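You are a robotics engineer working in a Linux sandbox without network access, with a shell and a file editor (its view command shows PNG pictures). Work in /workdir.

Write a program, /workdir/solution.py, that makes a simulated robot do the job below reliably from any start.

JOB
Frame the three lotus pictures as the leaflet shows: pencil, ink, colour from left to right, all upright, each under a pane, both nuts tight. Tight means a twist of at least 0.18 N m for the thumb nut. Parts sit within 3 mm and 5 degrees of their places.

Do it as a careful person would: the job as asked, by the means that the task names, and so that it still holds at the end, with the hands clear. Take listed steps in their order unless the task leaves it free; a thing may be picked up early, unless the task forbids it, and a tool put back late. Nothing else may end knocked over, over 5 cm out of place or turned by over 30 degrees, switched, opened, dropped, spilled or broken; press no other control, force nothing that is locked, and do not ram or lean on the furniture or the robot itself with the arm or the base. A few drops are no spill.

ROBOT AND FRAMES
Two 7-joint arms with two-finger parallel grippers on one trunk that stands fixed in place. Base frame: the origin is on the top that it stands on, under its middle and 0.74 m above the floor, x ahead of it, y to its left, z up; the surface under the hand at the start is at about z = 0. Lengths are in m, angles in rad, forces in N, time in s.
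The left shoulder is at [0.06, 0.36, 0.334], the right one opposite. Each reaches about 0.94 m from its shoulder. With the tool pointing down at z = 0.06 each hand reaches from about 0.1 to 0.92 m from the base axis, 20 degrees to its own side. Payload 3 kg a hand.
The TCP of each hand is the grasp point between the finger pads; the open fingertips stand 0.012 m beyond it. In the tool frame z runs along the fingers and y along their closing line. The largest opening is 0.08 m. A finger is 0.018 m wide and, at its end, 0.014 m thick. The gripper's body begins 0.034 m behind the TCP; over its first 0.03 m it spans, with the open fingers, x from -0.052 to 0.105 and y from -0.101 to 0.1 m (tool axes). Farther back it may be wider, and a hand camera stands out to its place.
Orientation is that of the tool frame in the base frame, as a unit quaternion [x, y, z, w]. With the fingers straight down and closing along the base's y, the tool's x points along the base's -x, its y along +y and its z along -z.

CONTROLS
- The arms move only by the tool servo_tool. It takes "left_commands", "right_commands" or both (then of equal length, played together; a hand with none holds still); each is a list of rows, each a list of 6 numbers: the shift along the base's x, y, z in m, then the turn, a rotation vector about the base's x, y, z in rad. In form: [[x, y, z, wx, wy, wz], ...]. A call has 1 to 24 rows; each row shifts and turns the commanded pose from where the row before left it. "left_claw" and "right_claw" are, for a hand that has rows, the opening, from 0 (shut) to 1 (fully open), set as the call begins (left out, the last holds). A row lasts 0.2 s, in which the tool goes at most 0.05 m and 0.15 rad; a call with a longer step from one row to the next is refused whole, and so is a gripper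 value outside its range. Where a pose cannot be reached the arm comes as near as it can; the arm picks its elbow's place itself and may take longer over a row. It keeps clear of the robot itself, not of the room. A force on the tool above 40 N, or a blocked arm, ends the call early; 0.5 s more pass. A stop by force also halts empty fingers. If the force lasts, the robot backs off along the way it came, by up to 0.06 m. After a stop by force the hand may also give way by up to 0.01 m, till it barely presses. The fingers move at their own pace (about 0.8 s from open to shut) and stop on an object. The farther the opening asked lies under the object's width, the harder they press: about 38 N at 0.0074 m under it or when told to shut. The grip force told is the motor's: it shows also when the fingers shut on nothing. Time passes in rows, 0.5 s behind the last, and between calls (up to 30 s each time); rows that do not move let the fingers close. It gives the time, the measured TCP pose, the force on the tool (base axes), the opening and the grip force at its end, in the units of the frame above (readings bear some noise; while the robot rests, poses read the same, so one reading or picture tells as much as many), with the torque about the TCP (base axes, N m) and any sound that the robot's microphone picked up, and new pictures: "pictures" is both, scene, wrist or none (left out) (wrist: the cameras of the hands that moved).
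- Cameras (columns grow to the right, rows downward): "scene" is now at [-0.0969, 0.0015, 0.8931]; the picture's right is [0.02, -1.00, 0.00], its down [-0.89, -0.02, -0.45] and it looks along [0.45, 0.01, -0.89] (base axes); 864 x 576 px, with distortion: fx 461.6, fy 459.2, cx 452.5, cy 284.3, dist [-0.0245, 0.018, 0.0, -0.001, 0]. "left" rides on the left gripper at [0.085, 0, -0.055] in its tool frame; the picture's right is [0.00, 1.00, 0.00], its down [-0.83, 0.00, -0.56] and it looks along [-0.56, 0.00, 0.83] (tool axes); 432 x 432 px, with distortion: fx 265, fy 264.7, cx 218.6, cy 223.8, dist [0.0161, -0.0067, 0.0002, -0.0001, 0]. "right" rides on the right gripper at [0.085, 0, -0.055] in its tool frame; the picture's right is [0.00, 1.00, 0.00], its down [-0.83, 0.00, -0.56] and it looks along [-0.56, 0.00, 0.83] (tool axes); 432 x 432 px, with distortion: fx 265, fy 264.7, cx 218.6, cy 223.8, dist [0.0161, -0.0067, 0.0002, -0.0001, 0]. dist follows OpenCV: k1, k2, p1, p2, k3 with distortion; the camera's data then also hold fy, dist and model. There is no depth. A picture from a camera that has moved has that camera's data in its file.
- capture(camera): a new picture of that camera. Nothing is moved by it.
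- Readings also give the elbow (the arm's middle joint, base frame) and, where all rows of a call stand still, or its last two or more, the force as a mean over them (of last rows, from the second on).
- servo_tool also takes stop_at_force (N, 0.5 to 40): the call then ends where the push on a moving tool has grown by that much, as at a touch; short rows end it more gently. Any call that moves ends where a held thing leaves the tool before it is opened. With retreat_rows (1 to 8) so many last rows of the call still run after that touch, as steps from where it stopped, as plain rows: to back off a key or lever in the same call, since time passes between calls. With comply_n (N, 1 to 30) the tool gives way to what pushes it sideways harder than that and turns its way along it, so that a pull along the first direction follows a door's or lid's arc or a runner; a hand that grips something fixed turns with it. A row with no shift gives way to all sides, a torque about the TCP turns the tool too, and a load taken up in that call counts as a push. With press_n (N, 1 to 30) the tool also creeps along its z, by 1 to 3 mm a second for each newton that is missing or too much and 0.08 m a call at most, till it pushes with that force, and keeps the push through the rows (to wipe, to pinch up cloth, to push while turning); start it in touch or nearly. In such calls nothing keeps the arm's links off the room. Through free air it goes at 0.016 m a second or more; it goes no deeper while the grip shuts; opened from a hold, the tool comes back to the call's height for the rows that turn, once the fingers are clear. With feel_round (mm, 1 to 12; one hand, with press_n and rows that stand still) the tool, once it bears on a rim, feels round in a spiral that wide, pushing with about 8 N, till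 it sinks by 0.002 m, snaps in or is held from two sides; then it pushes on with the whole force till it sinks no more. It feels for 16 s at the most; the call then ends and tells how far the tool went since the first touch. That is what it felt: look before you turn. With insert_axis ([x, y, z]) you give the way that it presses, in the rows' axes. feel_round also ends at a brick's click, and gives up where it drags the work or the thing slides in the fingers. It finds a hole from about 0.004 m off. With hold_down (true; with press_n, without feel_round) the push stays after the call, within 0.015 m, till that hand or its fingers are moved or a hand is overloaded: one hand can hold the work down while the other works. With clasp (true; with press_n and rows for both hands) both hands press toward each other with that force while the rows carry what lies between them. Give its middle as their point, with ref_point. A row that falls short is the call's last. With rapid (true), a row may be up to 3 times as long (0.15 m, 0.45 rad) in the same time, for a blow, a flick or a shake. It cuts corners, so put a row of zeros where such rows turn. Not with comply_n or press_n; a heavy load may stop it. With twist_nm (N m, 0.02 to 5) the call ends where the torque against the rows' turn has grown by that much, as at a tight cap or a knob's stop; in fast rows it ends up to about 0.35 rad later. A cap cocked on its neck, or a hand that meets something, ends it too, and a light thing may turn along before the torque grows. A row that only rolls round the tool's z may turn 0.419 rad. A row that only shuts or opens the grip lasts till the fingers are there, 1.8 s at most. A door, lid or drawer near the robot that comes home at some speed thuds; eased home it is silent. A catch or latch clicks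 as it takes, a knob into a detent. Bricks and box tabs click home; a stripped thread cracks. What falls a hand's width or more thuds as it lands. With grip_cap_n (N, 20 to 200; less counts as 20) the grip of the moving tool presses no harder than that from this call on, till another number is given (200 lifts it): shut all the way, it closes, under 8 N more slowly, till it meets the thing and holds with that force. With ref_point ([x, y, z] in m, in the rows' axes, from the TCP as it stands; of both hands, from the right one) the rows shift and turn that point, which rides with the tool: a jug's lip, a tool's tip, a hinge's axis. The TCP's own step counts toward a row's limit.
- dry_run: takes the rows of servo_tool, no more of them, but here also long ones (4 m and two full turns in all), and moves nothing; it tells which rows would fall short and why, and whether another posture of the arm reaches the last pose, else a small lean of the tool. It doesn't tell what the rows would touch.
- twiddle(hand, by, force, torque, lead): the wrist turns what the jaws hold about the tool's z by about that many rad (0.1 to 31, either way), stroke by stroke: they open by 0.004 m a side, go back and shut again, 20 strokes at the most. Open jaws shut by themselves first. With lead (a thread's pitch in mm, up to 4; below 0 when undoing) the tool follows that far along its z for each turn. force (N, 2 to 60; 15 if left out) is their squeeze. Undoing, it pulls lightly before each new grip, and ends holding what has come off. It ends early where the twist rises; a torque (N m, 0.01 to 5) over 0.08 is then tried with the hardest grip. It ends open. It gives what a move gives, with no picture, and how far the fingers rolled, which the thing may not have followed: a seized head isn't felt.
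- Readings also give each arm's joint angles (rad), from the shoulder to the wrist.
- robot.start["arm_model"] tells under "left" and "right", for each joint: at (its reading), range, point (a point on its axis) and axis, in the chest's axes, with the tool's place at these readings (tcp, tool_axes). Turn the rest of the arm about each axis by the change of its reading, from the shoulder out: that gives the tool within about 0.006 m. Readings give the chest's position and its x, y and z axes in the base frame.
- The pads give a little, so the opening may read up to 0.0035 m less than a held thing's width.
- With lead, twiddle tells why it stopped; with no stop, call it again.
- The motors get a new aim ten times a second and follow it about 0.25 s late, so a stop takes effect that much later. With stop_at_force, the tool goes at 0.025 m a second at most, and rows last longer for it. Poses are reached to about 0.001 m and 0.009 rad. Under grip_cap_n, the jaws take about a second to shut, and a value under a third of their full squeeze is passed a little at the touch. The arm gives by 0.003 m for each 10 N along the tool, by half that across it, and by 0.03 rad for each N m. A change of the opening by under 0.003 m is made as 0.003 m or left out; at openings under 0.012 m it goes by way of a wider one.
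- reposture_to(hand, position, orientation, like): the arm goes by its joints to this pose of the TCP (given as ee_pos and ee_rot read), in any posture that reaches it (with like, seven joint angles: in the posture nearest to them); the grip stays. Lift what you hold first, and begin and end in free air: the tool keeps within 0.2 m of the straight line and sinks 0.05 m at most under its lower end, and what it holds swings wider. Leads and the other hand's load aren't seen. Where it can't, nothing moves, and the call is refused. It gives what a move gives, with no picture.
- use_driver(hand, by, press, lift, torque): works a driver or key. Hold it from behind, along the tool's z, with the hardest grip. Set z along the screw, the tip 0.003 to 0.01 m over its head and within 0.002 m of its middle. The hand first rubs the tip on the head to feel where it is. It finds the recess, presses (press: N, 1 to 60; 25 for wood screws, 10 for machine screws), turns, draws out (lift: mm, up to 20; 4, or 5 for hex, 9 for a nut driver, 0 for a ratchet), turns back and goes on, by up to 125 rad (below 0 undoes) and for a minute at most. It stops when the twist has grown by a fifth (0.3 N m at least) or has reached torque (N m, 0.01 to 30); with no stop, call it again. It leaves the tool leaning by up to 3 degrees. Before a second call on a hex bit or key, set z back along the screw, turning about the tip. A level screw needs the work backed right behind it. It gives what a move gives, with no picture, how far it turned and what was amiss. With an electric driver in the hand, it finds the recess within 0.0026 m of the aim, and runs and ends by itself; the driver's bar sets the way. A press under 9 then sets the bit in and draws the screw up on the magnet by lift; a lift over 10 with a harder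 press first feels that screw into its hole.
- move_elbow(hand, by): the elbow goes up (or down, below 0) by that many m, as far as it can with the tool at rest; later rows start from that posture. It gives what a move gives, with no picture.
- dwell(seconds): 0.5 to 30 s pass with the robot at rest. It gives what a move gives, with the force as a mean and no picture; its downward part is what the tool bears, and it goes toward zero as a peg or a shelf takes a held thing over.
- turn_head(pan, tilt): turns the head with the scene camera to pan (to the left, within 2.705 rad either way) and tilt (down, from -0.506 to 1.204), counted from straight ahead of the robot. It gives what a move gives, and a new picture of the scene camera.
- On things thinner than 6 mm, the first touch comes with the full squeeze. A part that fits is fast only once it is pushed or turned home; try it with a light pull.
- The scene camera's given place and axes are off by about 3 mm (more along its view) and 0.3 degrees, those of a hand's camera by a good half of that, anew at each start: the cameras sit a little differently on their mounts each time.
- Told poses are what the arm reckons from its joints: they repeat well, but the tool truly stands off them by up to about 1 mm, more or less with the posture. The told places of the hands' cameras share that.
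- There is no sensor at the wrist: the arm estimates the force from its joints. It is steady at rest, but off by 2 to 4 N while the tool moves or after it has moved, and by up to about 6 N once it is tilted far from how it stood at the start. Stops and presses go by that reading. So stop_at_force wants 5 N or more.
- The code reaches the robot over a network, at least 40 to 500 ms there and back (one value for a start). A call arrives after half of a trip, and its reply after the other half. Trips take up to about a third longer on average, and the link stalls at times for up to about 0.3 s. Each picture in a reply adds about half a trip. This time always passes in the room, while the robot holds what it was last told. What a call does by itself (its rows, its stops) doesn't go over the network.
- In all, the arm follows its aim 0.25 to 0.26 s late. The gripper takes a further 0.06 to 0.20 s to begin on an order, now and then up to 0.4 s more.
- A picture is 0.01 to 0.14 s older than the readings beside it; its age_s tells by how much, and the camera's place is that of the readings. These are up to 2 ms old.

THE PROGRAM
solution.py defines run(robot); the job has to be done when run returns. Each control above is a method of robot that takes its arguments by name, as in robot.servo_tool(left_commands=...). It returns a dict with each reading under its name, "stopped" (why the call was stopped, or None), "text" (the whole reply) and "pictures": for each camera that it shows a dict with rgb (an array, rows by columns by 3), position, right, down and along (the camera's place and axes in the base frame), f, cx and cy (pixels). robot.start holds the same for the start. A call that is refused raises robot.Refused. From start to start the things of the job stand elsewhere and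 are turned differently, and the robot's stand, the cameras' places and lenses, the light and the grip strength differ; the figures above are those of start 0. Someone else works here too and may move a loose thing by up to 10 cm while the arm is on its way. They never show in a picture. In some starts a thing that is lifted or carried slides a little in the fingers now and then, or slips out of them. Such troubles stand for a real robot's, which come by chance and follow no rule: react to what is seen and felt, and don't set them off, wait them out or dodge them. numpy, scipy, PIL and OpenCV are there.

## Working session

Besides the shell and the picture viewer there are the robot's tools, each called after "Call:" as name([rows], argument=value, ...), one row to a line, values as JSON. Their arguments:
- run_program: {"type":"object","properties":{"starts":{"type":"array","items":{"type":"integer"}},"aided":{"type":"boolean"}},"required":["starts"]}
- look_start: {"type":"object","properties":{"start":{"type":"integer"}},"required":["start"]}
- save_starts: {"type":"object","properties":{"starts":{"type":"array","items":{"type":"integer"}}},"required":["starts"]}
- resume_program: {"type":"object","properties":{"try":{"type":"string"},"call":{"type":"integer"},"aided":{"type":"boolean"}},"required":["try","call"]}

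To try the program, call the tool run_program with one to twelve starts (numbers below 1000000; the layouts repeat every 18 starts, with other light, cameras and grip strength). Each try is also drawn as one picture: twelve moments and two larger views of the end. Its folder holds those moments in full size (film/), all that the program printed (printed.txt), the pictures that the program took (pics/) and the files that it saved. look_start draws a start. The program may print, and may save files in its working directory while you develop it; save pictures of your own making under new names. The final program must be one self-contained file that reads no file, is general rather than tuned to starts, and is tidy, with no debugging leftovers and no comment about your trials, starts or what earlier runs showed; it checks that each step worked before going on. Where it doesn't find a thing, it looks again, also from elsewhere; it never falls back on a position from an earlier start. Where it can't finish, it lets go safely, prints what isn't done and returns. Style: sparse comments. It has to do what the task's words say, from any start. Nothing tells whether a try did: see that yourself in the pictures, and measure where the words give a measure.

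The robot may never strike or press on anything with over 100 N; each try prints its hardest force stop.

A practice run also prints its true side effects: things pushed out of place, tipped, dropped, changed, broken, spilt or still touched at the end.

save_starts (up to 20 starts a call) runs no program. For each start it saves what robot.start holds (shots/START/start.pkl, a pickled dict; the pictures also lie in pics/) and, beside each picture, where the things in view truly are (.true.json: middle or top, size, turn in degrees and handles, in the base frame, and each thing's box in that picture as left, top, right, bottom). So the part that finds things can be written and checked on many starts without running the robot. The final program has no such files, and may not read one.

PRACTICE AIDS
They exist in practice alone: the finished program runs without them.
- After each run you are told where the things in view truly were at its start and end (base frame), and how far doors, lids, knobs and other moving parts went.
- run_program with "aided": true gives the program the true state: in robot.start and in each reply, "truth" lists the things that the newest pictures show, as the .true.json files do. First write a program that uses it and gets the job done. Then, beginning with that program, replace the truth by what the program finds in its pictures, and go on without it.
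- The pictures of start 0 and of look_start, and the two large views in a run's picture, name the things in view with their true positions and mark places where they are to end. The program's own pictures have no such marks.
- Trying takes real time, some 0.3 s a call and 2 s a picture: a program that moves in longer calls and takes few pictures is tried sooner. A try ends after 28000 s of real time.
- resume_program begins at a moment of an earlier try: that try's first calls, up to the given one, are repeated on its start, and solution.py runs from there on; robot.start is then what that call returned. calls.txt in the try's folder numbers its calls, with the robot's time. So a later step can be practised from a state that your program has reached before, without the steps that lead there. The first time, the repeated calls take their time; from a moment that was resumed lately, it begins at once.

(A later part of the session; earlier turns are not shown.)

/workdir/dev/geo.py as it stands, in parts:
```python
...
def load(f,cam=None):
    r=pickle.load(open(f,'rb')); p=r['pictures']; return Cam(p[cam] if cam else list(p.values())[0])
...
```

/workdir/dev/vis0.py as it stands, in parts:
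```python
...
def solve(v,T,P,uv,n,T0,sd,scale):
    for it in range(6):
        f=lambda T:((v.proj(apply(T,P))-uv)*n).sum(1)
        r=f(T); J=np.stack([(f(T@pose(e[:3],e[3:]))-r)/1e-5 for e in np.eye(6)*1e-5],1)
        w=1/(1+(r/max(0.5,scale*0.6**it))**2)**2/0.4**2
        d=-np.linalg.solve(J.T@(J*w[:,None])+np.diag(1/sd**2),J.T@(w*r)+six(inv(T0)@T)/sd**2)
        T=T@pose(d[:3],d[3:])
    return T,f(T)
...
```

```bash
cd /workdir/src; cat > 10_head.py <<'EOF'
"""Frames three lotus pictures: pictures, panes, frame front, two thumb nuts."""
from dataclasses import dataclass

import cv2
import numpy as np
from scipy.ndimage import gaussian_filter1d
from scipy.optimize import least_squares
from scipy.spatial.transform import Rotation

inv, norm = np.linalg.inv, np.linalg.norm


# ---------------------------------------------------------------- poses

def pose(p=(0, 0, 0), w=(0, 0, 0)):
    T = np.eye(4)
    T[:3, :3] = cv2.Rodrigues(np.array(w, float))[0]
    T[:3, 3] = p
    return T


def flat(x=0.0, y=0.0, z=0.0, yaw=0.0):
    return pose((x, y, z), (0, 0, yaw))


def from_six(v):
    return pose(v[:3], v[3:6])


def rotvec(T):
    return Rotation.from_matrix(T[:3, :3]).as_rotvec()


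def six(T):
    return np.r_[T[:3, 3], rotvec(T)]


def between(A, B):
    """Shift and turn, in base axes, that lead from pose A to pose B."""
    return np.r_[B[:3, 3] - A[:3, 3], rotvec(B @ inv(A))]


def moved(T, step):
    out = pose(w=step[3:]) @ T
    out[:3, 3] = T[:3, 3] + step[:3]
    return out


def apply(T, points):
    return np.asarray(points, float) @ T[:3, :3].T + T[:3, 3]


def raised(T, dz):
    return flat(z=dz) @ T


def yaw_of(T):
    return float(np.arctan2(-T[0, 1], T[1, 1]))


def tilt_of(T):
    return float(np.arccos(np.clip(T[2, 2], -1, 1)))


def level(T, z=None):
    return flat(T[0, 3], T[1, 3], T[2, 3] if z is None else z, yaw_of(T))


def apart(A, B):
    return float(norm(A[:2, 3] - B[:2, 3]))


def wrap(angle, period=2 * np.pi):
    return (angle + period / 2) % period - period / 2
EOF
cat > 20_parts.py <<'EOF'
# ---------------------------------------------------------------- the kit
# A part's frame sits in the middle of its top face: x up the picture, y to its left.

BOARD_TOP, RIB_TOP = 0.008, 0.015
POCKET_Y = {"pencil": 0.08, "ink": 0.0, "colour": -0.08}
POCKET_HALF, POCKET_DEPTH, WALL, FINGER_GAP = (0.0408, 0.0283), 0.007, 0.003, 0.016
WINDOW_HALF = (0.036, 0.0235)
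STUD_Y, STUD_RADIUS, STUD_LENGTH = 0.132, 0.003, 0.022

# Weights on the logarithms of red, green and blue.
LIGHT, RED, GREEN, BLUE, PAPER, BRASS = (0, 1, 0), (1, -1, 0), (-1, 1, 0), (-1, 0, 1), (-0.4, 0, 1), (0.3, 0.7, -1)


def outline(corners, sign=1, depth=0.0, z=0.0, step=0.006, trim=0.001):
    """Edge pieces round an anticlockwise polygon.

    A row holds middle (3), half length (3), outward normal (3), the sign of
    inside minus outside, and the depth of the side face below.
    """
    rows = []
    for a, b in zip(corners, corners[1:] + corners[:1]):
        a, b = np.array([*a, z]), np.array([*b, z])
        along, length = (b - a) / norm(b - a), norm(b - a) - 2 * trim
        n = max(1, round(length / step))
        for i in range(n):
            middle = a + along * (trim + length * (i + 0.5) / n)
            rows.append([*middle, *(along * length / n / 2), along[1], -along[0], 0, sign, depth])
    return np.array(rows)


def oblong(hx, hy, y=0.0, **style):
    return outline([(hx, y - hy), (hx, y + hy), (-hx, y + hy), (-hx, y - hy)], **style)


def circle(radius, n, x=0.0, y=0.0, sign=1, depth=0.0, z=0.0):
    angles = np.arange(n) * 2 * np.pi / n
    half = radius * 1.2 / n
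    return np.array([[x + radius * c, y + radius * s, z, -s * half, c * half, 0, c, s, 0, sign, depth]
                     for c, s in zip(np.cos(angles), np.sin(angles))])


def pocket_walls(grow=0.0, **style):
    ix, iy = np.array(POCKET_HALF) - grow
    ox, oy = np.array(POCKET_HALF) + WALL + grow
    g = FINGER_GAP
    bracket = [(g, -oy), (ox, -oy), (ox, oy), (g, oy), (g, iy), (ix, iy), (ix, -iy), (g, -iy)]
    return np.vstack([outline([(s * a, y + s * b) for a, b in bracket], **style)
                      for y in POCKET_Y.values() for s in (1, -1)])


@dataclass(eq=False)
class Kind:
    name: str
    half: tuple
    thick: float
    top: float          # height of the top face where the part is laid out
    period: float       # turn after which its outline repeats
    rough: list         # (colour weights, least contrast, edges) for the search
    colour: tuple       # colour weights and edges for the fit
    edges: np.ndarray
    solid: bool = False  # side faces look like the top, so the silhouette counts


BOARD = Kind("board", (0.16, 0.4), BOARD_TOP, BOARD_TOP, np.pi,
             [(BLUE, 0.06, oblong(0.16, 0.4, step=0.02))], BLUE, oblong(0.16, 0.4, step=0.02))
BACK = Kind("back", (0.0625, 0.15), 0.019, BOARD_TOP + 0.019, np.pi,
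            [(LIGHT, 0.15, pocket_walls(0.0012, step=0.02)), (RED, 0.1, oblong(0.0625, 0.15, step=0.02))],
            LIGHT, pocket_walls(depth=POCKET_DEPTH))
FRONT = Kind("front", (0.0625, 0.15), 0.010, RIB_TOP + 0.010, np.pi,
             [(RED, 0.1, np.vstack([oblong(0.0625, 0.15, step=0.02)]
                                   + [oblong(*WINDOW_HALF, y, sign=-1, step=0.012) for y in POCKET_Y.values()]))],
             LIGHT, np.vstack([circle(0.0022, 8, s * 0.047, i * 0.015) for s in (1, -1) for i in range(-9, 10)]
                              + [circle(0.0035, 12, 0, s * STUD_Y, sign=-1) for s in (1, -1)]))
PICTURE = Kind("picture", (0.04, 0.0275), 0.004, RIB_TOP + 0.004, np.pi,
               [(PAPER, 0.15, oblong(0.04, 0.0275, step=0.008))], PAPER, oblong(0.04, 0.0275, depth=0.004))
PANE = Kind("pane", (0.04, 0.0275), 0.003, RIB_TOP + 0.003, np.pi,
            [(GREEN, 0.04, oblong(0.04, 0.0275, step=0.005))], GREEN, oblong(0.04, 0.0275, depth=0.003), True)
NUT = Kind("nut", (0.013, 0.013), 0.013, BOARD_TOP + 0.013, np.pi / 6,
           [(BRASS, 0.25, circle(0.013, 24, z=-0.005))], BRASS, circle(0.0128, 36, depth=0.013), True)
EOF
cat > 30_view.py <<'EOF'
# ---------------------------------------------------------------- seeing

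CELL = 0.002


class View:
    """One picture with the pose of its camera."""

    def __init__(self, picture, mount_error=np.eye(4)):
        self.lens = picture
        self.rgb = picture["rgb"].astype(np.float32)
        self.log = np.log(self.rgb + 12)
        u, _, vt = np.linalg.svd(np.array([picture[k] for k in ("right", "down", "along")], float).T)
        self.told = pose(picture["position"])
        self.told[:3, :3] = u @ vt
        self.T = self.told @ mount_error
        self.free = np.zeros(self.rgb.shape[:2], np.uint8)
        self.free[2:-2, 2:-2] = 1

    def project(self, points):
        lens = self.lens
        q = (np.asarray(points, float) - self.T[:3, 3]) @ self.T[:3, :3]
        depth = np.maximum(q[..., 2], 1e-3)
        x, y = q[..., 0] / depth, q[..., 1] / depth
        r = np.minimum(x * x + y * y, 2.5)
        k1, k2, p1, p2, k3 = lens.get("dist", np.zeros(5))
        gain = 1 + r * (k1 + r * (k2 + r * k3))
        u = x * gain + 2 * p1 * x * y + p2 * (r + 2 * x * x)
        v = y * gain + 2 * p2 * x * y + p1 * (r + 2 * y * y)
        return np.stack([lens["f"] * u + lens["cx"], lens.get("fy", lens["f"]) * v + lens["cy"]], -1)

    def hide(self, points):
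        pixels = np.clip(self.project(points), -3000, 3000).round().astype(np.int32)
        cv2.fillConvexPoly(self.free, cv2.convexHull(pixels), 0)

    def sample(self, image, pixels):
        pixels = pixels.astype(np.float32)
        return (cv2.remap(image, pixels, None, cv2.INTER_LINEAR, borderMode=cv2.BORDER_REPLICATE),
                cv2.remap(self.free, pixels, None, cv2.INTER_NEAREST) > 0)

    def plan(self, T, hx, hy, cell=CELL):
        """Log colours on the xy plane of T, indexed [x, y], and where they are in sight."""
        nx, ny = round(hx / cell), round(hy / cell)
        x, y = np.meshgrid(np.arange(-nx, nx + 1) * cell, np.arange(-ny, ny + 1) * cell, indexing="ij")
        blur = 0.4 * cell * self.lens["f"] / norm(self.T[:3, 3] - T[:3, 3])
        image = cv2.GaussianBlur(self.log, (0, 0), blur) if blur > 0.5 else self.log
        return self.sample(image, self.project(apply(T, np.stack([x, y, 0 * x], -1))))

    def search(self, kind, around, span, turn=np.pi, count=1):
        """Best matches of a level part within span of a pose, as (score, pose)."""
        radius = norm(kind.half)
        pad = int(radius / CELL) + 8
        base = flat(*around[:3, 3])
        colours, seen = self.plan(base, span[0] + pad * CELL, span[1] + pad * CELL)
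        seen = cv2.erode(seen.astype(np.float32), np.ones((3, 3), np.uint8))
        nx, ny = seen.shape[0] - 2 * pad, seen.shape[1] - 2 * pad
        sight = around[:3, 3] - self.T[:3, 3]
        layers = []
        for weights, contrast, edges in kind.rough:
            gx, gy = np.gradient(cv2.GaussianBlur(colours @ np.float32(weights), (0, 0), 0.8))
            scale = seen / np.sqrt(gx * gx + gy * gy + (contrast / 3) ** 2)
            layers.append((gx * scale, gy * scale, edges))
        step = min(0.004 / radius, 0.1)
        n = 0 if kind is NUT else int(np.ceil(min(turn, kind.period / 2) / step))
        best, best_yaw = np.full((nx, ny), -1, np.float32), np.zeros((nx, ny))
        total = sum(len(edges) for _, _, edges in layers)
        for yaw in yaw_of(around) + np.arange(-n, n + 1) * step:
            R = flat(yaw=yaw)[:2, :2]
            score, weight = np.zeros((2, nx, ny), np.float32)
            for gx, gy, edges in layers:
                spots = edges[:, :2] @ R.T - edges[:, 2:3] * sight[:2] / sight[2]
                cells = np.clip(np.round(spots / CELL).astype(int) + pad, 0, 2 * pad)
                for (i, j), (a, b) in zip(cells.tolist(), (edges[:, 6:8] @ R.T * edges[:, 9:10]).tolist()):
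                    window = np.s_[i:i + nx, j:j + ny]
                    score -= a * gx[window] + b * gy[window]
                    weight += seen[window]
            score /= np.maximum(weight, 0.6 * total)
            best_yaw[score > best] = yaw
            best = np.maximum(best, score)
        found, r = [], int(min(kind.half) / CELL)
        for _ in range(count):
            i, j = np.unravel_index(best.argmax(), best.shape)
            found.append((float(best[i, j]), base @ flat((i - nx // 2) * CELL, (j - ny // 2) * CELL, 0, best_yaw[i, j])))
            best[max(0, i - r):i + r + 1, max(0, j - r):j + r + 1] = -1
        return found
EOF
cat > ../dev/lib.py <<'EOF'
import glob, json, pickle, time
exec('\n\n'.join(open(f).read() for f in sorted(glob.glob('/workdir/src/[0-9]*.py'))))
np.set_printoptions(precision=2, suppress=True, linewidth=200)
NAMES = {'frame back': BACK, 'frame front': FRONT, 'pencil picture': PICTURE, 'ink picture': PICTURE, 'colour picture': PICTURE, 'acrylic pane': PANE, 'thumb nut': NUT, 'framing board': BOARD}
EOF
cat > ../dev/t_scene.py <<'EOF'
from lib import *
import sys
for i in map(int,sys.argv[1:]):
    s=pickle.load(open(f'../shots/{i}/start.pkl','rb')); tr=json.load(open(f'../shots/{i}/pics/000_scene.true.json'))['things']
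    v=View(s['pictures']['scene']); out=[]; t=time.time()
    for k,n in ((BOARD,1),(BACK,2),(FRONT,2),(PICTURE,5),(PANE,8),(NUT,4)):
        c=v.search(k,flat(0.33,0,k.top),(0.1,0.2) if k is BOARD else (0.22,0.3) if k in (BACK,FRONT) else (0.22,0.58),0.15 if k is BOARD else 3.2,n)
        o=[]
        for sc,T in c:
            d,x=min(((norm(T[:2,3]-x['centre'][:2]),x) for x in tr),key=lambda a:a[0])
            o.append('%d'%(sc*100)+(('/%d'%(d*1e3) if NAMES.get(x['name']) is k else x['name'][:1]) if d<0.015 else '?'))
        out.append(k.name[:3]+' '+' '.join(o))
    print(i,' | '.join(out),'%.1fs'%(time.time()-t))
EOF
cd ../dev; python3 t_scene.py $(seq 0 17)
```

```text
0 boa 64/8 | bac 82/7 53? | fro 73/9 47? | pic 97/7 97/6 96/8 66? 63? | pan 98c 93p 93i 89/7 88/6 76? 72? 68f | nut 89/9 87? 86/5 47? 4.2s
1 boa 52/6 | bac 73/1 49? | fro 65/4 42? | pic 97/5 96/6 96/5 61f 61? | pan 98c 91i 90p 88/2 87/2 83/1 74? 65f | nut 88/1 86/7 84? 60? 5.1s
2 boa 52/5 | bac 80/2 50? | fro 68/7 40? | pic 95/4 94/3 93/3 57? 55? | pan 97c 87i 86p 84/4 82/5 81/3 78? 68? | nut 85/5 85/2 84? 42? 4.0s
3 boa 49? | bac 83/4 53? | fro 69/3 41? | pic 95/6 94/5 94/5 60? 56? | pan 97c 90i 89p 87/5 85/4 82/4 69? 69? | nut 88/4 87/8 83? 40? 4.1s
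4 boa 47? | bac 84/5 56? | fro 71/2 43? | pic 96/6 96/6 79/7 62? 58? | pan 97c 89p 87/4 86/5 84/4 75i 72? 70f | nut 86/6 85/6 84? 48? 4.2s
5 boa 44/3 | bac 86/1 54? | fro 67/4 42? | pic 95/3 95/2 94/3 57? 57? | pan 96c 90i 88p 86/1 85/2 82/1 72? 68? | nut 87/2 84/6 82? 45? 4.3s
6 boa 57/3 | bac 71/2 48? | fro 65/0 40? | pic 97/2 96/2 96/0 62? 59? | pan 97c 92i 91p 82/3 80/3 77? 74? 66f | nut 85? 84/2 81/5 42? 4.0s
7 boa 44/3 | bac 87/2 57? | fro 68/2 39? | pic 95/2 95/4 95/4 59a 56? | pan 97c 89i 88p 87/2 86/1 86/1 73? 67? | nut 86/2 86/5 80? 49? 4.0s
8 boa 44/9 | bac 87/6 57? | fro 71/6 41? | pic 95/10 95/10 95/10 57? 54? | pan 97c 90i 89p 86/6 86/6 84/6 72? 69? | nut 87/6 86/13 85? 46? 4.0s
9 boa 37/3 | bac 87/5 54? | fro 74/6 45? | pic 96/4 95/5 95/5 63? 57? | pan 97c 87i 86p 86/3 84/3 71? 70f 65? | nut 86/2 86/9 83? 42? 4.2s
10 boa 49/2 | bac 82/2 57? | fro 63/5 39? | pic 96/1 96/1 95/1 62? 60a | pan 97c 91p 88i 88/3 86/4 84/3 73? 67f | nut 87/5 84/3 84? 44? 4.0s
11 boa 65/3 | bac 85/3 55? | fro 71/3 41? | pic 96/3 96/4 96/4 63? 57f | pan 97c 90i 89p 86/3 85/4 84/2 75? 68? | nut 87/7 87? 87/2 44? 3.8s
12 boa 61/3 | bac 79/3 52? | fro 66/7 39? | pic 96/1 96/2 96/2 58? 58? | pan 97c 91i 90p 84/2 83/3 82/5 76? 73? | nut 86? 84/5 84/1 53? 3.8s
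13 boa 51/5 | bac 85/3 54? | fro 75/3 46? | pic 96/2 96/3 95/4 61? 58? | pan 97c 91i 89p 82/4 81/4 73? 71f 70? | nut 87/7 84? 83/2 48? 3.9s
14 boa 50/3 | bac 74/4 51? | fro 62/6 38? | pic 96/3 96/4 96/2 63a 58? | pan 97c 90i 90p 88/5 87/5 79/6 65f 62? | nut 87/7 86? 86/1 48? 4.0s
15 boa 52/7 | bac 84/4 55? | fro 69/5 42? | pic 96/6 96/5 96/7 67a 60? | pan 98c 90i 89p 89/6 88/4 86/5 70? 67f | nut 89/7 87/5 85? 48? 4.3s
16 boa 52/4 | bac 82/1 53? | fro 69/3 41? | pic 95/1 95/2 95/2 61? 54? | pan 97c 88i 87p 84/2 84/3 81/3 70? 68? | nut 86/1 85/6 82? 52? 6.5s
17 boa 56/6 | bac 77/3 48? | fro 67/8 42? | pic 96/5 96/4 96/5 64? 61? | pan 97c 92p 91i 87/2 87/4 84/3 74? 67? | nut 87/2 85/9 85? 46? 5.2s
```

```bash
cd /workdir/src; cat >> 30_view.py <<'EOF'

    def find_edges(self, kind, T, edges, reach):
        """Where the picture shows each edge piece, within reach pixels of where T puts it."""
        def pixel(points):
            return self.project(apply(T, points))

        points = edges[:, :3].copy()
        at = pixel(points)
        along = pixel(points + edges[:, 3:6]) - at
        normal = along[:, ::-1] * [1, -1] / (norm(along, axis=1)[:, None] + 1e-9)
        normal *= np.sign(((pixel(points + 1e-3 * edges[:, 6:9]) - at) * normal).sum(1))[:, None]
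        lower = points - edges[:, 10:11] * [0, 0, 1]
        side = ((pixel(lower) - at) * normal).sum(1)
        if kind.solid:
            points[side > 0] = lower[side > 0]
            at, side = pixel(points), 0 * side
        offsets = np.arange(-reach - 2, reach + 2.1, 0.5)
        grid = (at[:, None, None] + np.linspace(-0.85, 0.85, 9)[:, None, None] * along[:, None, None]
                + offsets[:, None] * normal[:, None, None])
        image = (self.log if kind is PANE else self.rgb) @ np.float32(kind.colour)
        values, free = self.sample(image, grid.reshape(len(at), -1, 2))
        seen = free.all(1) & ((side < 0.3) | (side > 2 * reach))
        profile = values.reshape(len(at), 9, -1).mean(1)
        slope = -2 * edges[:, 9:10] * gaussian_filter1d(profile, 2 if kind is PANE else 1.2, order=1, mode="nearest")
        before, here, after = slope[:, 3:-5], slope[:, 4:-4], slope[:, 5:-3]
        usual = max(np.median(here[seen].max(1)), 1e-6) if seen.any() else 1.0
        merit = np.minimum(here / usual, 1) - 0.25 * (offsets[4:-4] / reach) ** 2
        merit[(here <= before) | (here < after) | (here < 0.3 * usual)] = -1
        pick = np.arange(len(at)), merit.argmax(1)
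        a, b, c = before[pick], here[pick], after[pick]
        shift = offsets[4:-4][pick[1]] + 0.25 * (a - c) / np.minimum(a - 2 * b + c, -1e-9)
        found = seen & (merit[pick] > 0)
        return (points[found], (at + normal * shift[:, None])[found], normal[found]), found, seen

    def misfit(self, T, marks):
        points, at, normal = marks
        return ((self.project(apply(T, points)) - at) * normal).sum(1)

    def fit(self, kind, guess, spread, edges=None, reaches=(6, 4, 2, 2)):
        """Pose that lays the part's edges on those of the picture; spread weighs the guess."""
        edges = kind.edges if edges is None else edges
        T, trust = guess, 1 / np.array(spread) ** 2
        for reach in reaches:
            marks, found, seen = self.find_edges(kind, T, edges, reach)
            for i in range(5):
                error = self.misfit(T, marks)
                J = np.stack([self.misfit(T @ from_six(e), marks) - error for e in np.eye(6) * 1e-5], 1) * 1e5
                weight = 2 / (1 + (error / max(0.8, reach * 0.6 ** i)) ** 2) ** 2
                pull = J.T @ (weight * error) + trust * six(inv(guess) @ T)
                T = T @ from_six(-np.linalg.solve(J.T @ (J * weight[:, None]) + np.diag(trust), pull))
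        close = np.abs(self.misfit(T, marks)) < 1
        facing = edges[:, 6:8] ** 2
        support = facing[found][close].sum(0) / np.maximum(facing[seen].sum(0), 6)
        return Fit(T, float(support.min()), tuple(m[close] for m in marks))

    def contrast(self, kind, T):
        """Log colour just inside the part's outline minus that just outside, piece by piece."""
        edges = kind.rough[0][2]
        steps = np.array([-0.006, -0.0045, -0.003, 0.003, 0.0045, 0.006])[:, None, None]
        values, free = self.sample(self.log, self.project(apply(T, edges[:, :3] + steps * edges[:, 6:9])))
        return (values[:3].mean(0) - values[3:].mean(0))[free.all(0)]

    def read_picture(self, T):
        """Which lotus picture lies at T, and its pose with x toward the sun."""
        colours, seen = self.plan(T, 0.035, 0.023, 0.001)
        grey = np.exp(colours.mean(2))
        paper = cv2.morphologyEx(cv2.GaussianBlur(grey, (0, 0), 0.8), cv2.MORPH_CLOSE, np.ones((9, 9)))
        lines = (1 - grey / paper) * seen
        if lines[50:, 33:].sum() > lines[:21, :14].sum():
            T = T @ flat(yaw=np.pi)
        hue, ink = (colours @ np.float32(BLUE))[seen].std(), lines[seen].mean()
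        self.debug = hue, ink, lines[50:, 33:].mean(), lines[:21, :14].mean()  # DEV
        return "colour" if hue > 0.2 else "ink" if ink > 0.05 else "pencil", T


@dataclass
class Fit:
    T: np.ndarray
    support: float
    marks: tuple
EOF
python3 - <<'EOF'
s=open('/workdir/src/20_parts.py').read()
s=s.replace("BRASS, circle(0.0128, 36, depth=0.013), True)","BRASS,\n           np.vstack([circle(0.0128, 36, depth=0.013), circle(0.0032, 16, sign=-1)]), True)")
open('/workdir/src/20_parts.py','w').write(s)
EOF
cat > ../dev/t_fit.py <<'EOF'
from lib import *
import vis0
C={('12','left'):[0.82,0.5,-4.48,-1.1,2.06,0.44],('12','right'):[0.37,-2.22,-1.82,-3.17,0.5,-0.22],('14','left'):[0.66,-0.24,1.75,-4.71,-2.26,-1.14],('14','right'):[-1.14,2.65,1.3,-2.22,3.39,-0.04]}
for (st,h),c in C.items():
    for n in ('hover','at','up'):
        r=pickle.load(open(f'../runs/004_start{st}/{h}_{n}.pkl','rb'))
        v=View(r['pictures'][h],from_six(np.array(c)*1e-3)); v.free=vis0.View(r,h,from_six(np.array(c)*1e-3),0.054 if n=='up' else 0.08).free
        for k in (PICTURE if h=='left' else PANE,NUT):
            if n=='up' and k is NUT: continue
            sc,T=v.search(k,flat(v.T[0,3]+0.05,v.T[1,3],k.top+(0.05 if n=='up' else 0)),(0.06,0.1))[0]
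            f=v.fit(k,T,[.01,.01,.01,.1,.1,.1 if k is not NUT else 1e-4])
            print(st,h,n,k.name,'%.2f'%sc,six(f.T)*1e3,'%.2f'%f.support,np.median(v.contrast(k,f.T),0),(v.read_picture(f.T)[0],np.array(v.debug)*100) if k is PICTURE else '')
for i in range(0,18,3):
    s=pickle.load(open(f'../shots/{i}/start.pkl','rb')); v=View(s['pictures']['scene'])
    print(i,[(v.read_picture(T)[0],(np.array(v.debug)*100).round(1).tolist()) for sc,T in v.search(PICTURE,flat(0.33,0,0.019),(0.2,0.5),0.2,3)].__repr__().replace('00000','')[:0], *[f'{v.read_picture(T)[0]} {np.array(v.debug)*100}' for sc,T in v.search(PICTURE,flat(0.33,0,0.019),(0.2,0.5),0.2,3)])
    print('   ',*['%.2f %s'%(sc,np.median(v.contrast(PANE,T),0)) for sc,T in v.search(PANE,flat(0.33,0,0.019),(0.2,0.5),0.2,8)][2:])
    print('   ',*['%.2f %s'%(sc,np.median(v.contrast(NUT,T),0)) for sc,T in v.search(NUT,flat(0.33,0,0.021),(0.2,0.5),0.2,4)])
EOF
cd ../dev; python3 t_fit.py
```

```text
12 left hover picture 0.98 [395.47 250.59  19.76   6.05  -2.46   7.37] 1.00 [0.59 0.72 0.88] ('pencil', array([1.19, 1.95, 0.19, 2.01], dtype=float32))
12 left hover nut 0.93 [359.33 342.2   12.34  80.16 -16.84   0.04] 0.68 [ 0.4   0.3  -0.48] 
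12 left at picture 0.97 [395.72 250.76  19.46   0.66   0.36   6.2 ] 1.00 [0.64 0.77 0.92] ('pencil', array([2.12, 2.12, 0.67, 1.84], dtype=float32))
12 left at nut 0.75 [359.93 326.7   24.5   70.44  15.26  -0.  ] 0.26 [-0.22 -0.35 -0.6 ] 
12 left up picture 0.91 [395.2  249.73  69.7    1.73  -2.42   5.21] 1.00 [0.33 0.46 0.65] ('pencil', array([2.28, 2.46, 0.78, 1.51], dtype=float32))
12 right hover pane 0.94 [ 397.95 -179.48   18.41    1.85    1.65    2.94] 1.00 [-0.11 -0.    0.03] 
12 right hover nut 0.78 [ 395.53 -241.38   17.7    -0.9     1.87    0.  ] 0.86 [-0.02 -0.15 -0.94] 
12 right at pane 0.95 [ 397.83 -179.83   18.7     2.65    1.34    4.89] 1.00 [-0.04  0.08  0.14] 
12 right at nut 0.45 [ 382.66 -103.47   17.34   32.96 -237.73    0.24] 0.37 [-0.19 -0.39 -0.44] 
12 right up pane 0.35 [ 408.98 -134.81   70.42  175.1   119.17  642.82] 0.40 [0.1 0.1 0.1] 
14 left hover picture 0.98 [381.64 289.95  19.15  -0.94   2.64  -2.62] 1.00 [0.64 0.77 0.94] ('pencil', array([1.45, 2.38, 0.16, 2.39], dtype=float32))
14 left hover nut 0.93 [339.25 383.44  17.93  55.1  -58.49  -0.44] 0.50 [ 0.46  0.36 -0.44] 
14 left at picture 0.98 [381.43 290.07  18.73  -0.59   1.07  -3.39] 0.00 [0.67 0.79 0.96] ('pencil', array([2.48, 2.43, 0.76, 2.12], dtype=float32))
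14 left at nut 0.44 [342.05 369.56  26.79 -21.09   7.68  -0.  ] 0.58 [-0.34 -0.4  -0.63] 
14 left up picture 0.78 [379.33 290.    69.06  -0.76   1.24  -2.19] 0.00 [0.32 0.46 0.65] ('pencil', array([2.57, 2.59, 0.82, 1.65], dtype=float32))
14 right hover pane 0.94 [ 380.78 -140.12   17.61    3.59    1.46   -2.89] 1.00 [-0.09  0.02  0.06] 
14 right hover nut 0.75 [ 418.85 -199.07   21.66   12.23    1.15    0.  ] 0.48 [ 0.56  0.46 -0.31] 
14 right at pane 0.95 [ 380.43 -139.89   17.94   -0.18    0.25   -5.18] 1.00 [-0.05  0.07  0.13] 
14 right at nut 0.44 [ 412.77 -193.89   21.02  138.31   80.25    0.08] 0.40 [-0.17 -0.34 -0.9 ] 
14 right up pane 0.94 [ 381.34 -139.92   68.13   10.39   -2.54    3.1 ] 1.00 [-0.09  0.03  0.05] 
0  ink [2.14 7.53 0.36 6.56] colour [59.86  5.55  0.42  4.17] pencil [0.88 2.08 0.61 1.79]
    0.93 [0.61 0.74 0.92] 0.89 [-0.12 -0.02  0.02] 0.88 [-0.14 -0.03 -0.01] 0.77 [-0.05  0.07  0.12] 0.71 [-0.1  -0.03  0.01] 0.67 [-0.16 -0.08 -0.03]
    0.89 [-0.09 -0.18 -0.7 ] 0.88 [ 0.03 -0.52 -1.3 ] 0.86 [ 0.12  0.01 -0.51] 0.48 [ 0.07  0.07 -0.19]
3  colour [54.45  3.63  0.47  2.85] pencil [0.53 1.38 0.42 1.19] pencil [0.99 4.67 0.55 3.44]
    0.90 [0.58 0.7  0.87] 0.87 [-0.06  0.04  0.12] 0.85 [-0.1  -0.01  0.04] 0.83 [-0.11 -0.03 -0.01] 0.70 [-0.07  0.    0.02] 0.69 [-0.15 -0.05  0.  ]
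    0.89 [ 0.05 -0.05 -0.64] 0.87 [ 0.05 -0.04 -0.56] 0.84 [ 0.04 -0.4  -1.  ] 0.41 [ 0.21  0.07 -0.38]
6  ink [1.5  6.3  0.45 6.02] pencil [0.55 1.73 0.34 1.38] colour [54.28  4.67  0.41  3.42]
    0.92 [0.67 0.78 0.95] 0.82 [-0.11 -0.04 -0.02] 0.80 [-0.13 -0.05 -0.04] 0.77 [0.02 0.13 0.17] 0.75 [-0.03  0.02  0.06] 0.67 [-0.02  0.09  0.14]
    0.86 [-0.   -0.43 -1.09] 0.84 [-0.05 -0.15 -0.67] 0.81 [-0.04 -0.1  -0.56] 0.42 [-0.1  -0.09 -0.2 ]
9  colour [53.65  3.51  0.76  2.53] pencil [0.64 1.44 0.62 1.2 ] ink [0.82 5.36 0.49 4.93]
    0.87 [0.67 0.76 0.93] 0.86 [-0.13 -0.04 -0.01] 0.85 [-0.13 -0.04 -0.01] 0.71 [-0.04  0.05  0.08] 0.69 [-0.01  0.06  0.09] 0.66 [-0.02  0.08  0.11]
    0.87 [ 0.02 -0.08 -0.66] 0.86 [ 0.15  0.05 -0.5 ] 0.83 [ 0.07 -0.41 -1.11] 0.43 [ 0.14  0.14 -0.02]
12  ink [0.78 7.47 0.38 7.11] pencil [0.72 1.84 0.3  1.13] colour [55.51  5.46  0.23  3.74]
    0.91 [0.65 0.76 0.91] 0.84 [-0.07  0.03  0.07] 0.84 [-0.11 -0.03 -0.01] 0.82 [-0.08 -0.    0.02] 0.77 [-0.04  0.05  0.11] 0.74 [-0.1   0.02  0.06]
    0.87 [-0.07 -0.52 -1.27] 0.85 [-0.1  -0.19 -0.7 ] 0.85 [-0.07 -0.17 -0.7 ] 0.54 [ 0.02 -0.05 -0.25]
15  ink [1.17 5.77 0.8  4.24] colour [59.11  4.3   0.9   3.74] pencil [0.89 1.77 0.62 1.47]
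    0.90 [-0.04  0.07  0.13] 0.89 [0.63 0.74 0.88] 0.88 [-0.09  0.01  0.05] 0.87 [-0.07  0.03  0.07] 0.70 [-0.09  0.02  0.05] 0.67 [-0.05  0.02  0.08]
    0.90 [ 0.01 -0.09 -0.69] 0.87 [ 0.01 -0.1  -0.6 ] 0.85 [ 0.02 -0.49 -1.17] 0.48 [ 0.04  0.03 -0.17]
```

```bash
cd /workdir/dev; python3 - <<'EOF'
p='/workdir/src/30_view.py'; s=open(p).read()
s=s.replace("""        if kind.solid:
            points[side > 0] = lower[side > 0]
            at, side = pixel(points), 0 * side
""","""        merged = (side > 0) & ((side < 2) | kind.solid)
        points[merged] += (lower - points)[merged] * (1 if kind.solid else 0.5)
        at = pixel(points)
""").replace("((side < 0.3) | (side > 2 * reach))","((side <= 0) | merged | (side > 2 * reach))").replace("ink > 0.05","ink > 0.034")
open(p,'w').write(s)
EOF
cat >> lib.py <<'EOF'
def draw(v,k,f,r=45,sc=5,edges=None,img=None):
    c=v.project(f.T[:3,3]).round().astype(int)
    im=cv2.copyMakeBorder((v.rgb if img is None else img).clip(0,255).astype(np.uint8),*[r+300]*4,0)[c[1]+300:c[1]+300+2*r,c[0]+300:c[0]+300+2*r]
    im=cv2.resize(im,None,fx=sc,fy=sc,interpolation=cv2.INTER_CUBIC)
    for P,col in ((v.project(apply(f.T,(k.edges if edges is None else edges)[:,:3])),(255,0,0)),(f.marks[1],(0,255,255))):
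        for p in P: cv2.circle(im,tuple(((p-c+r+.5)*sc-.5).round().astype(int)),1,col,-1)
    return im[::-1,::-1,::-1]
EOF
cat > t_nut.py <<'EOF'
from lib import *
import vis0
C={('12','left'):[0.82,0.5,-4.48,-1.1,2.06,0.44],('12','right'):[0.37,-2.22,-1.82,-3.17,0.5,-0.22],('14','left'):[0.66,-0.24,1.75,-4.71,-2.26,-1.14]}
ims=[];im2=[]
for f,h,c in (('004_start12/left_hover','left',C['12','left']),('004_start14/left_hover','left',C['14','left']),('004_start12/right_shut','right',C['12','right']),('002_start2/nut0','left',[0]*6)):
    r=pickle.load(open(f'../runs/{f}.pkl','rb'))
    v=View(r['pictures'][h],from_six(np.array(c)*1e-3))
    sc,T=v.search(NUT,flat(v.T[0,3]+0.05,v.T[1,3],NUT.top),(0.06,0.1))[0]
    f=v.fit(NUT,T,[.01,.01,.003,.01,.01,1e-4]); print(six(f.T)*1e3,f.support)
    ims.append(draw(v,NUT,f,40)); im2.append(draw(v,NUT,f,40,img=np.dstack([v.rgb@np.float32(BRASS)*2]*3)))
cv2.imwrite('../pics/a.png',np.vstack([np.hstack(ims),np.hstack(im2)]))
EOF
python3 t_nut.py
```

```text
[359.2  341.16  14.59   4.17  -1.08   0.  ] 0.6425411203838456
[339.06 376.23  22.99   0.58  -0.54  -0.  ] 0.2159062348974469
[ 394.4  -238.55   19.35   -2.76   -3.84    0.  ] 0.7307692307692306
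[350.7  380.57  14.62  -0.05  -4.72   0.  ] 0.6503796537405371
```

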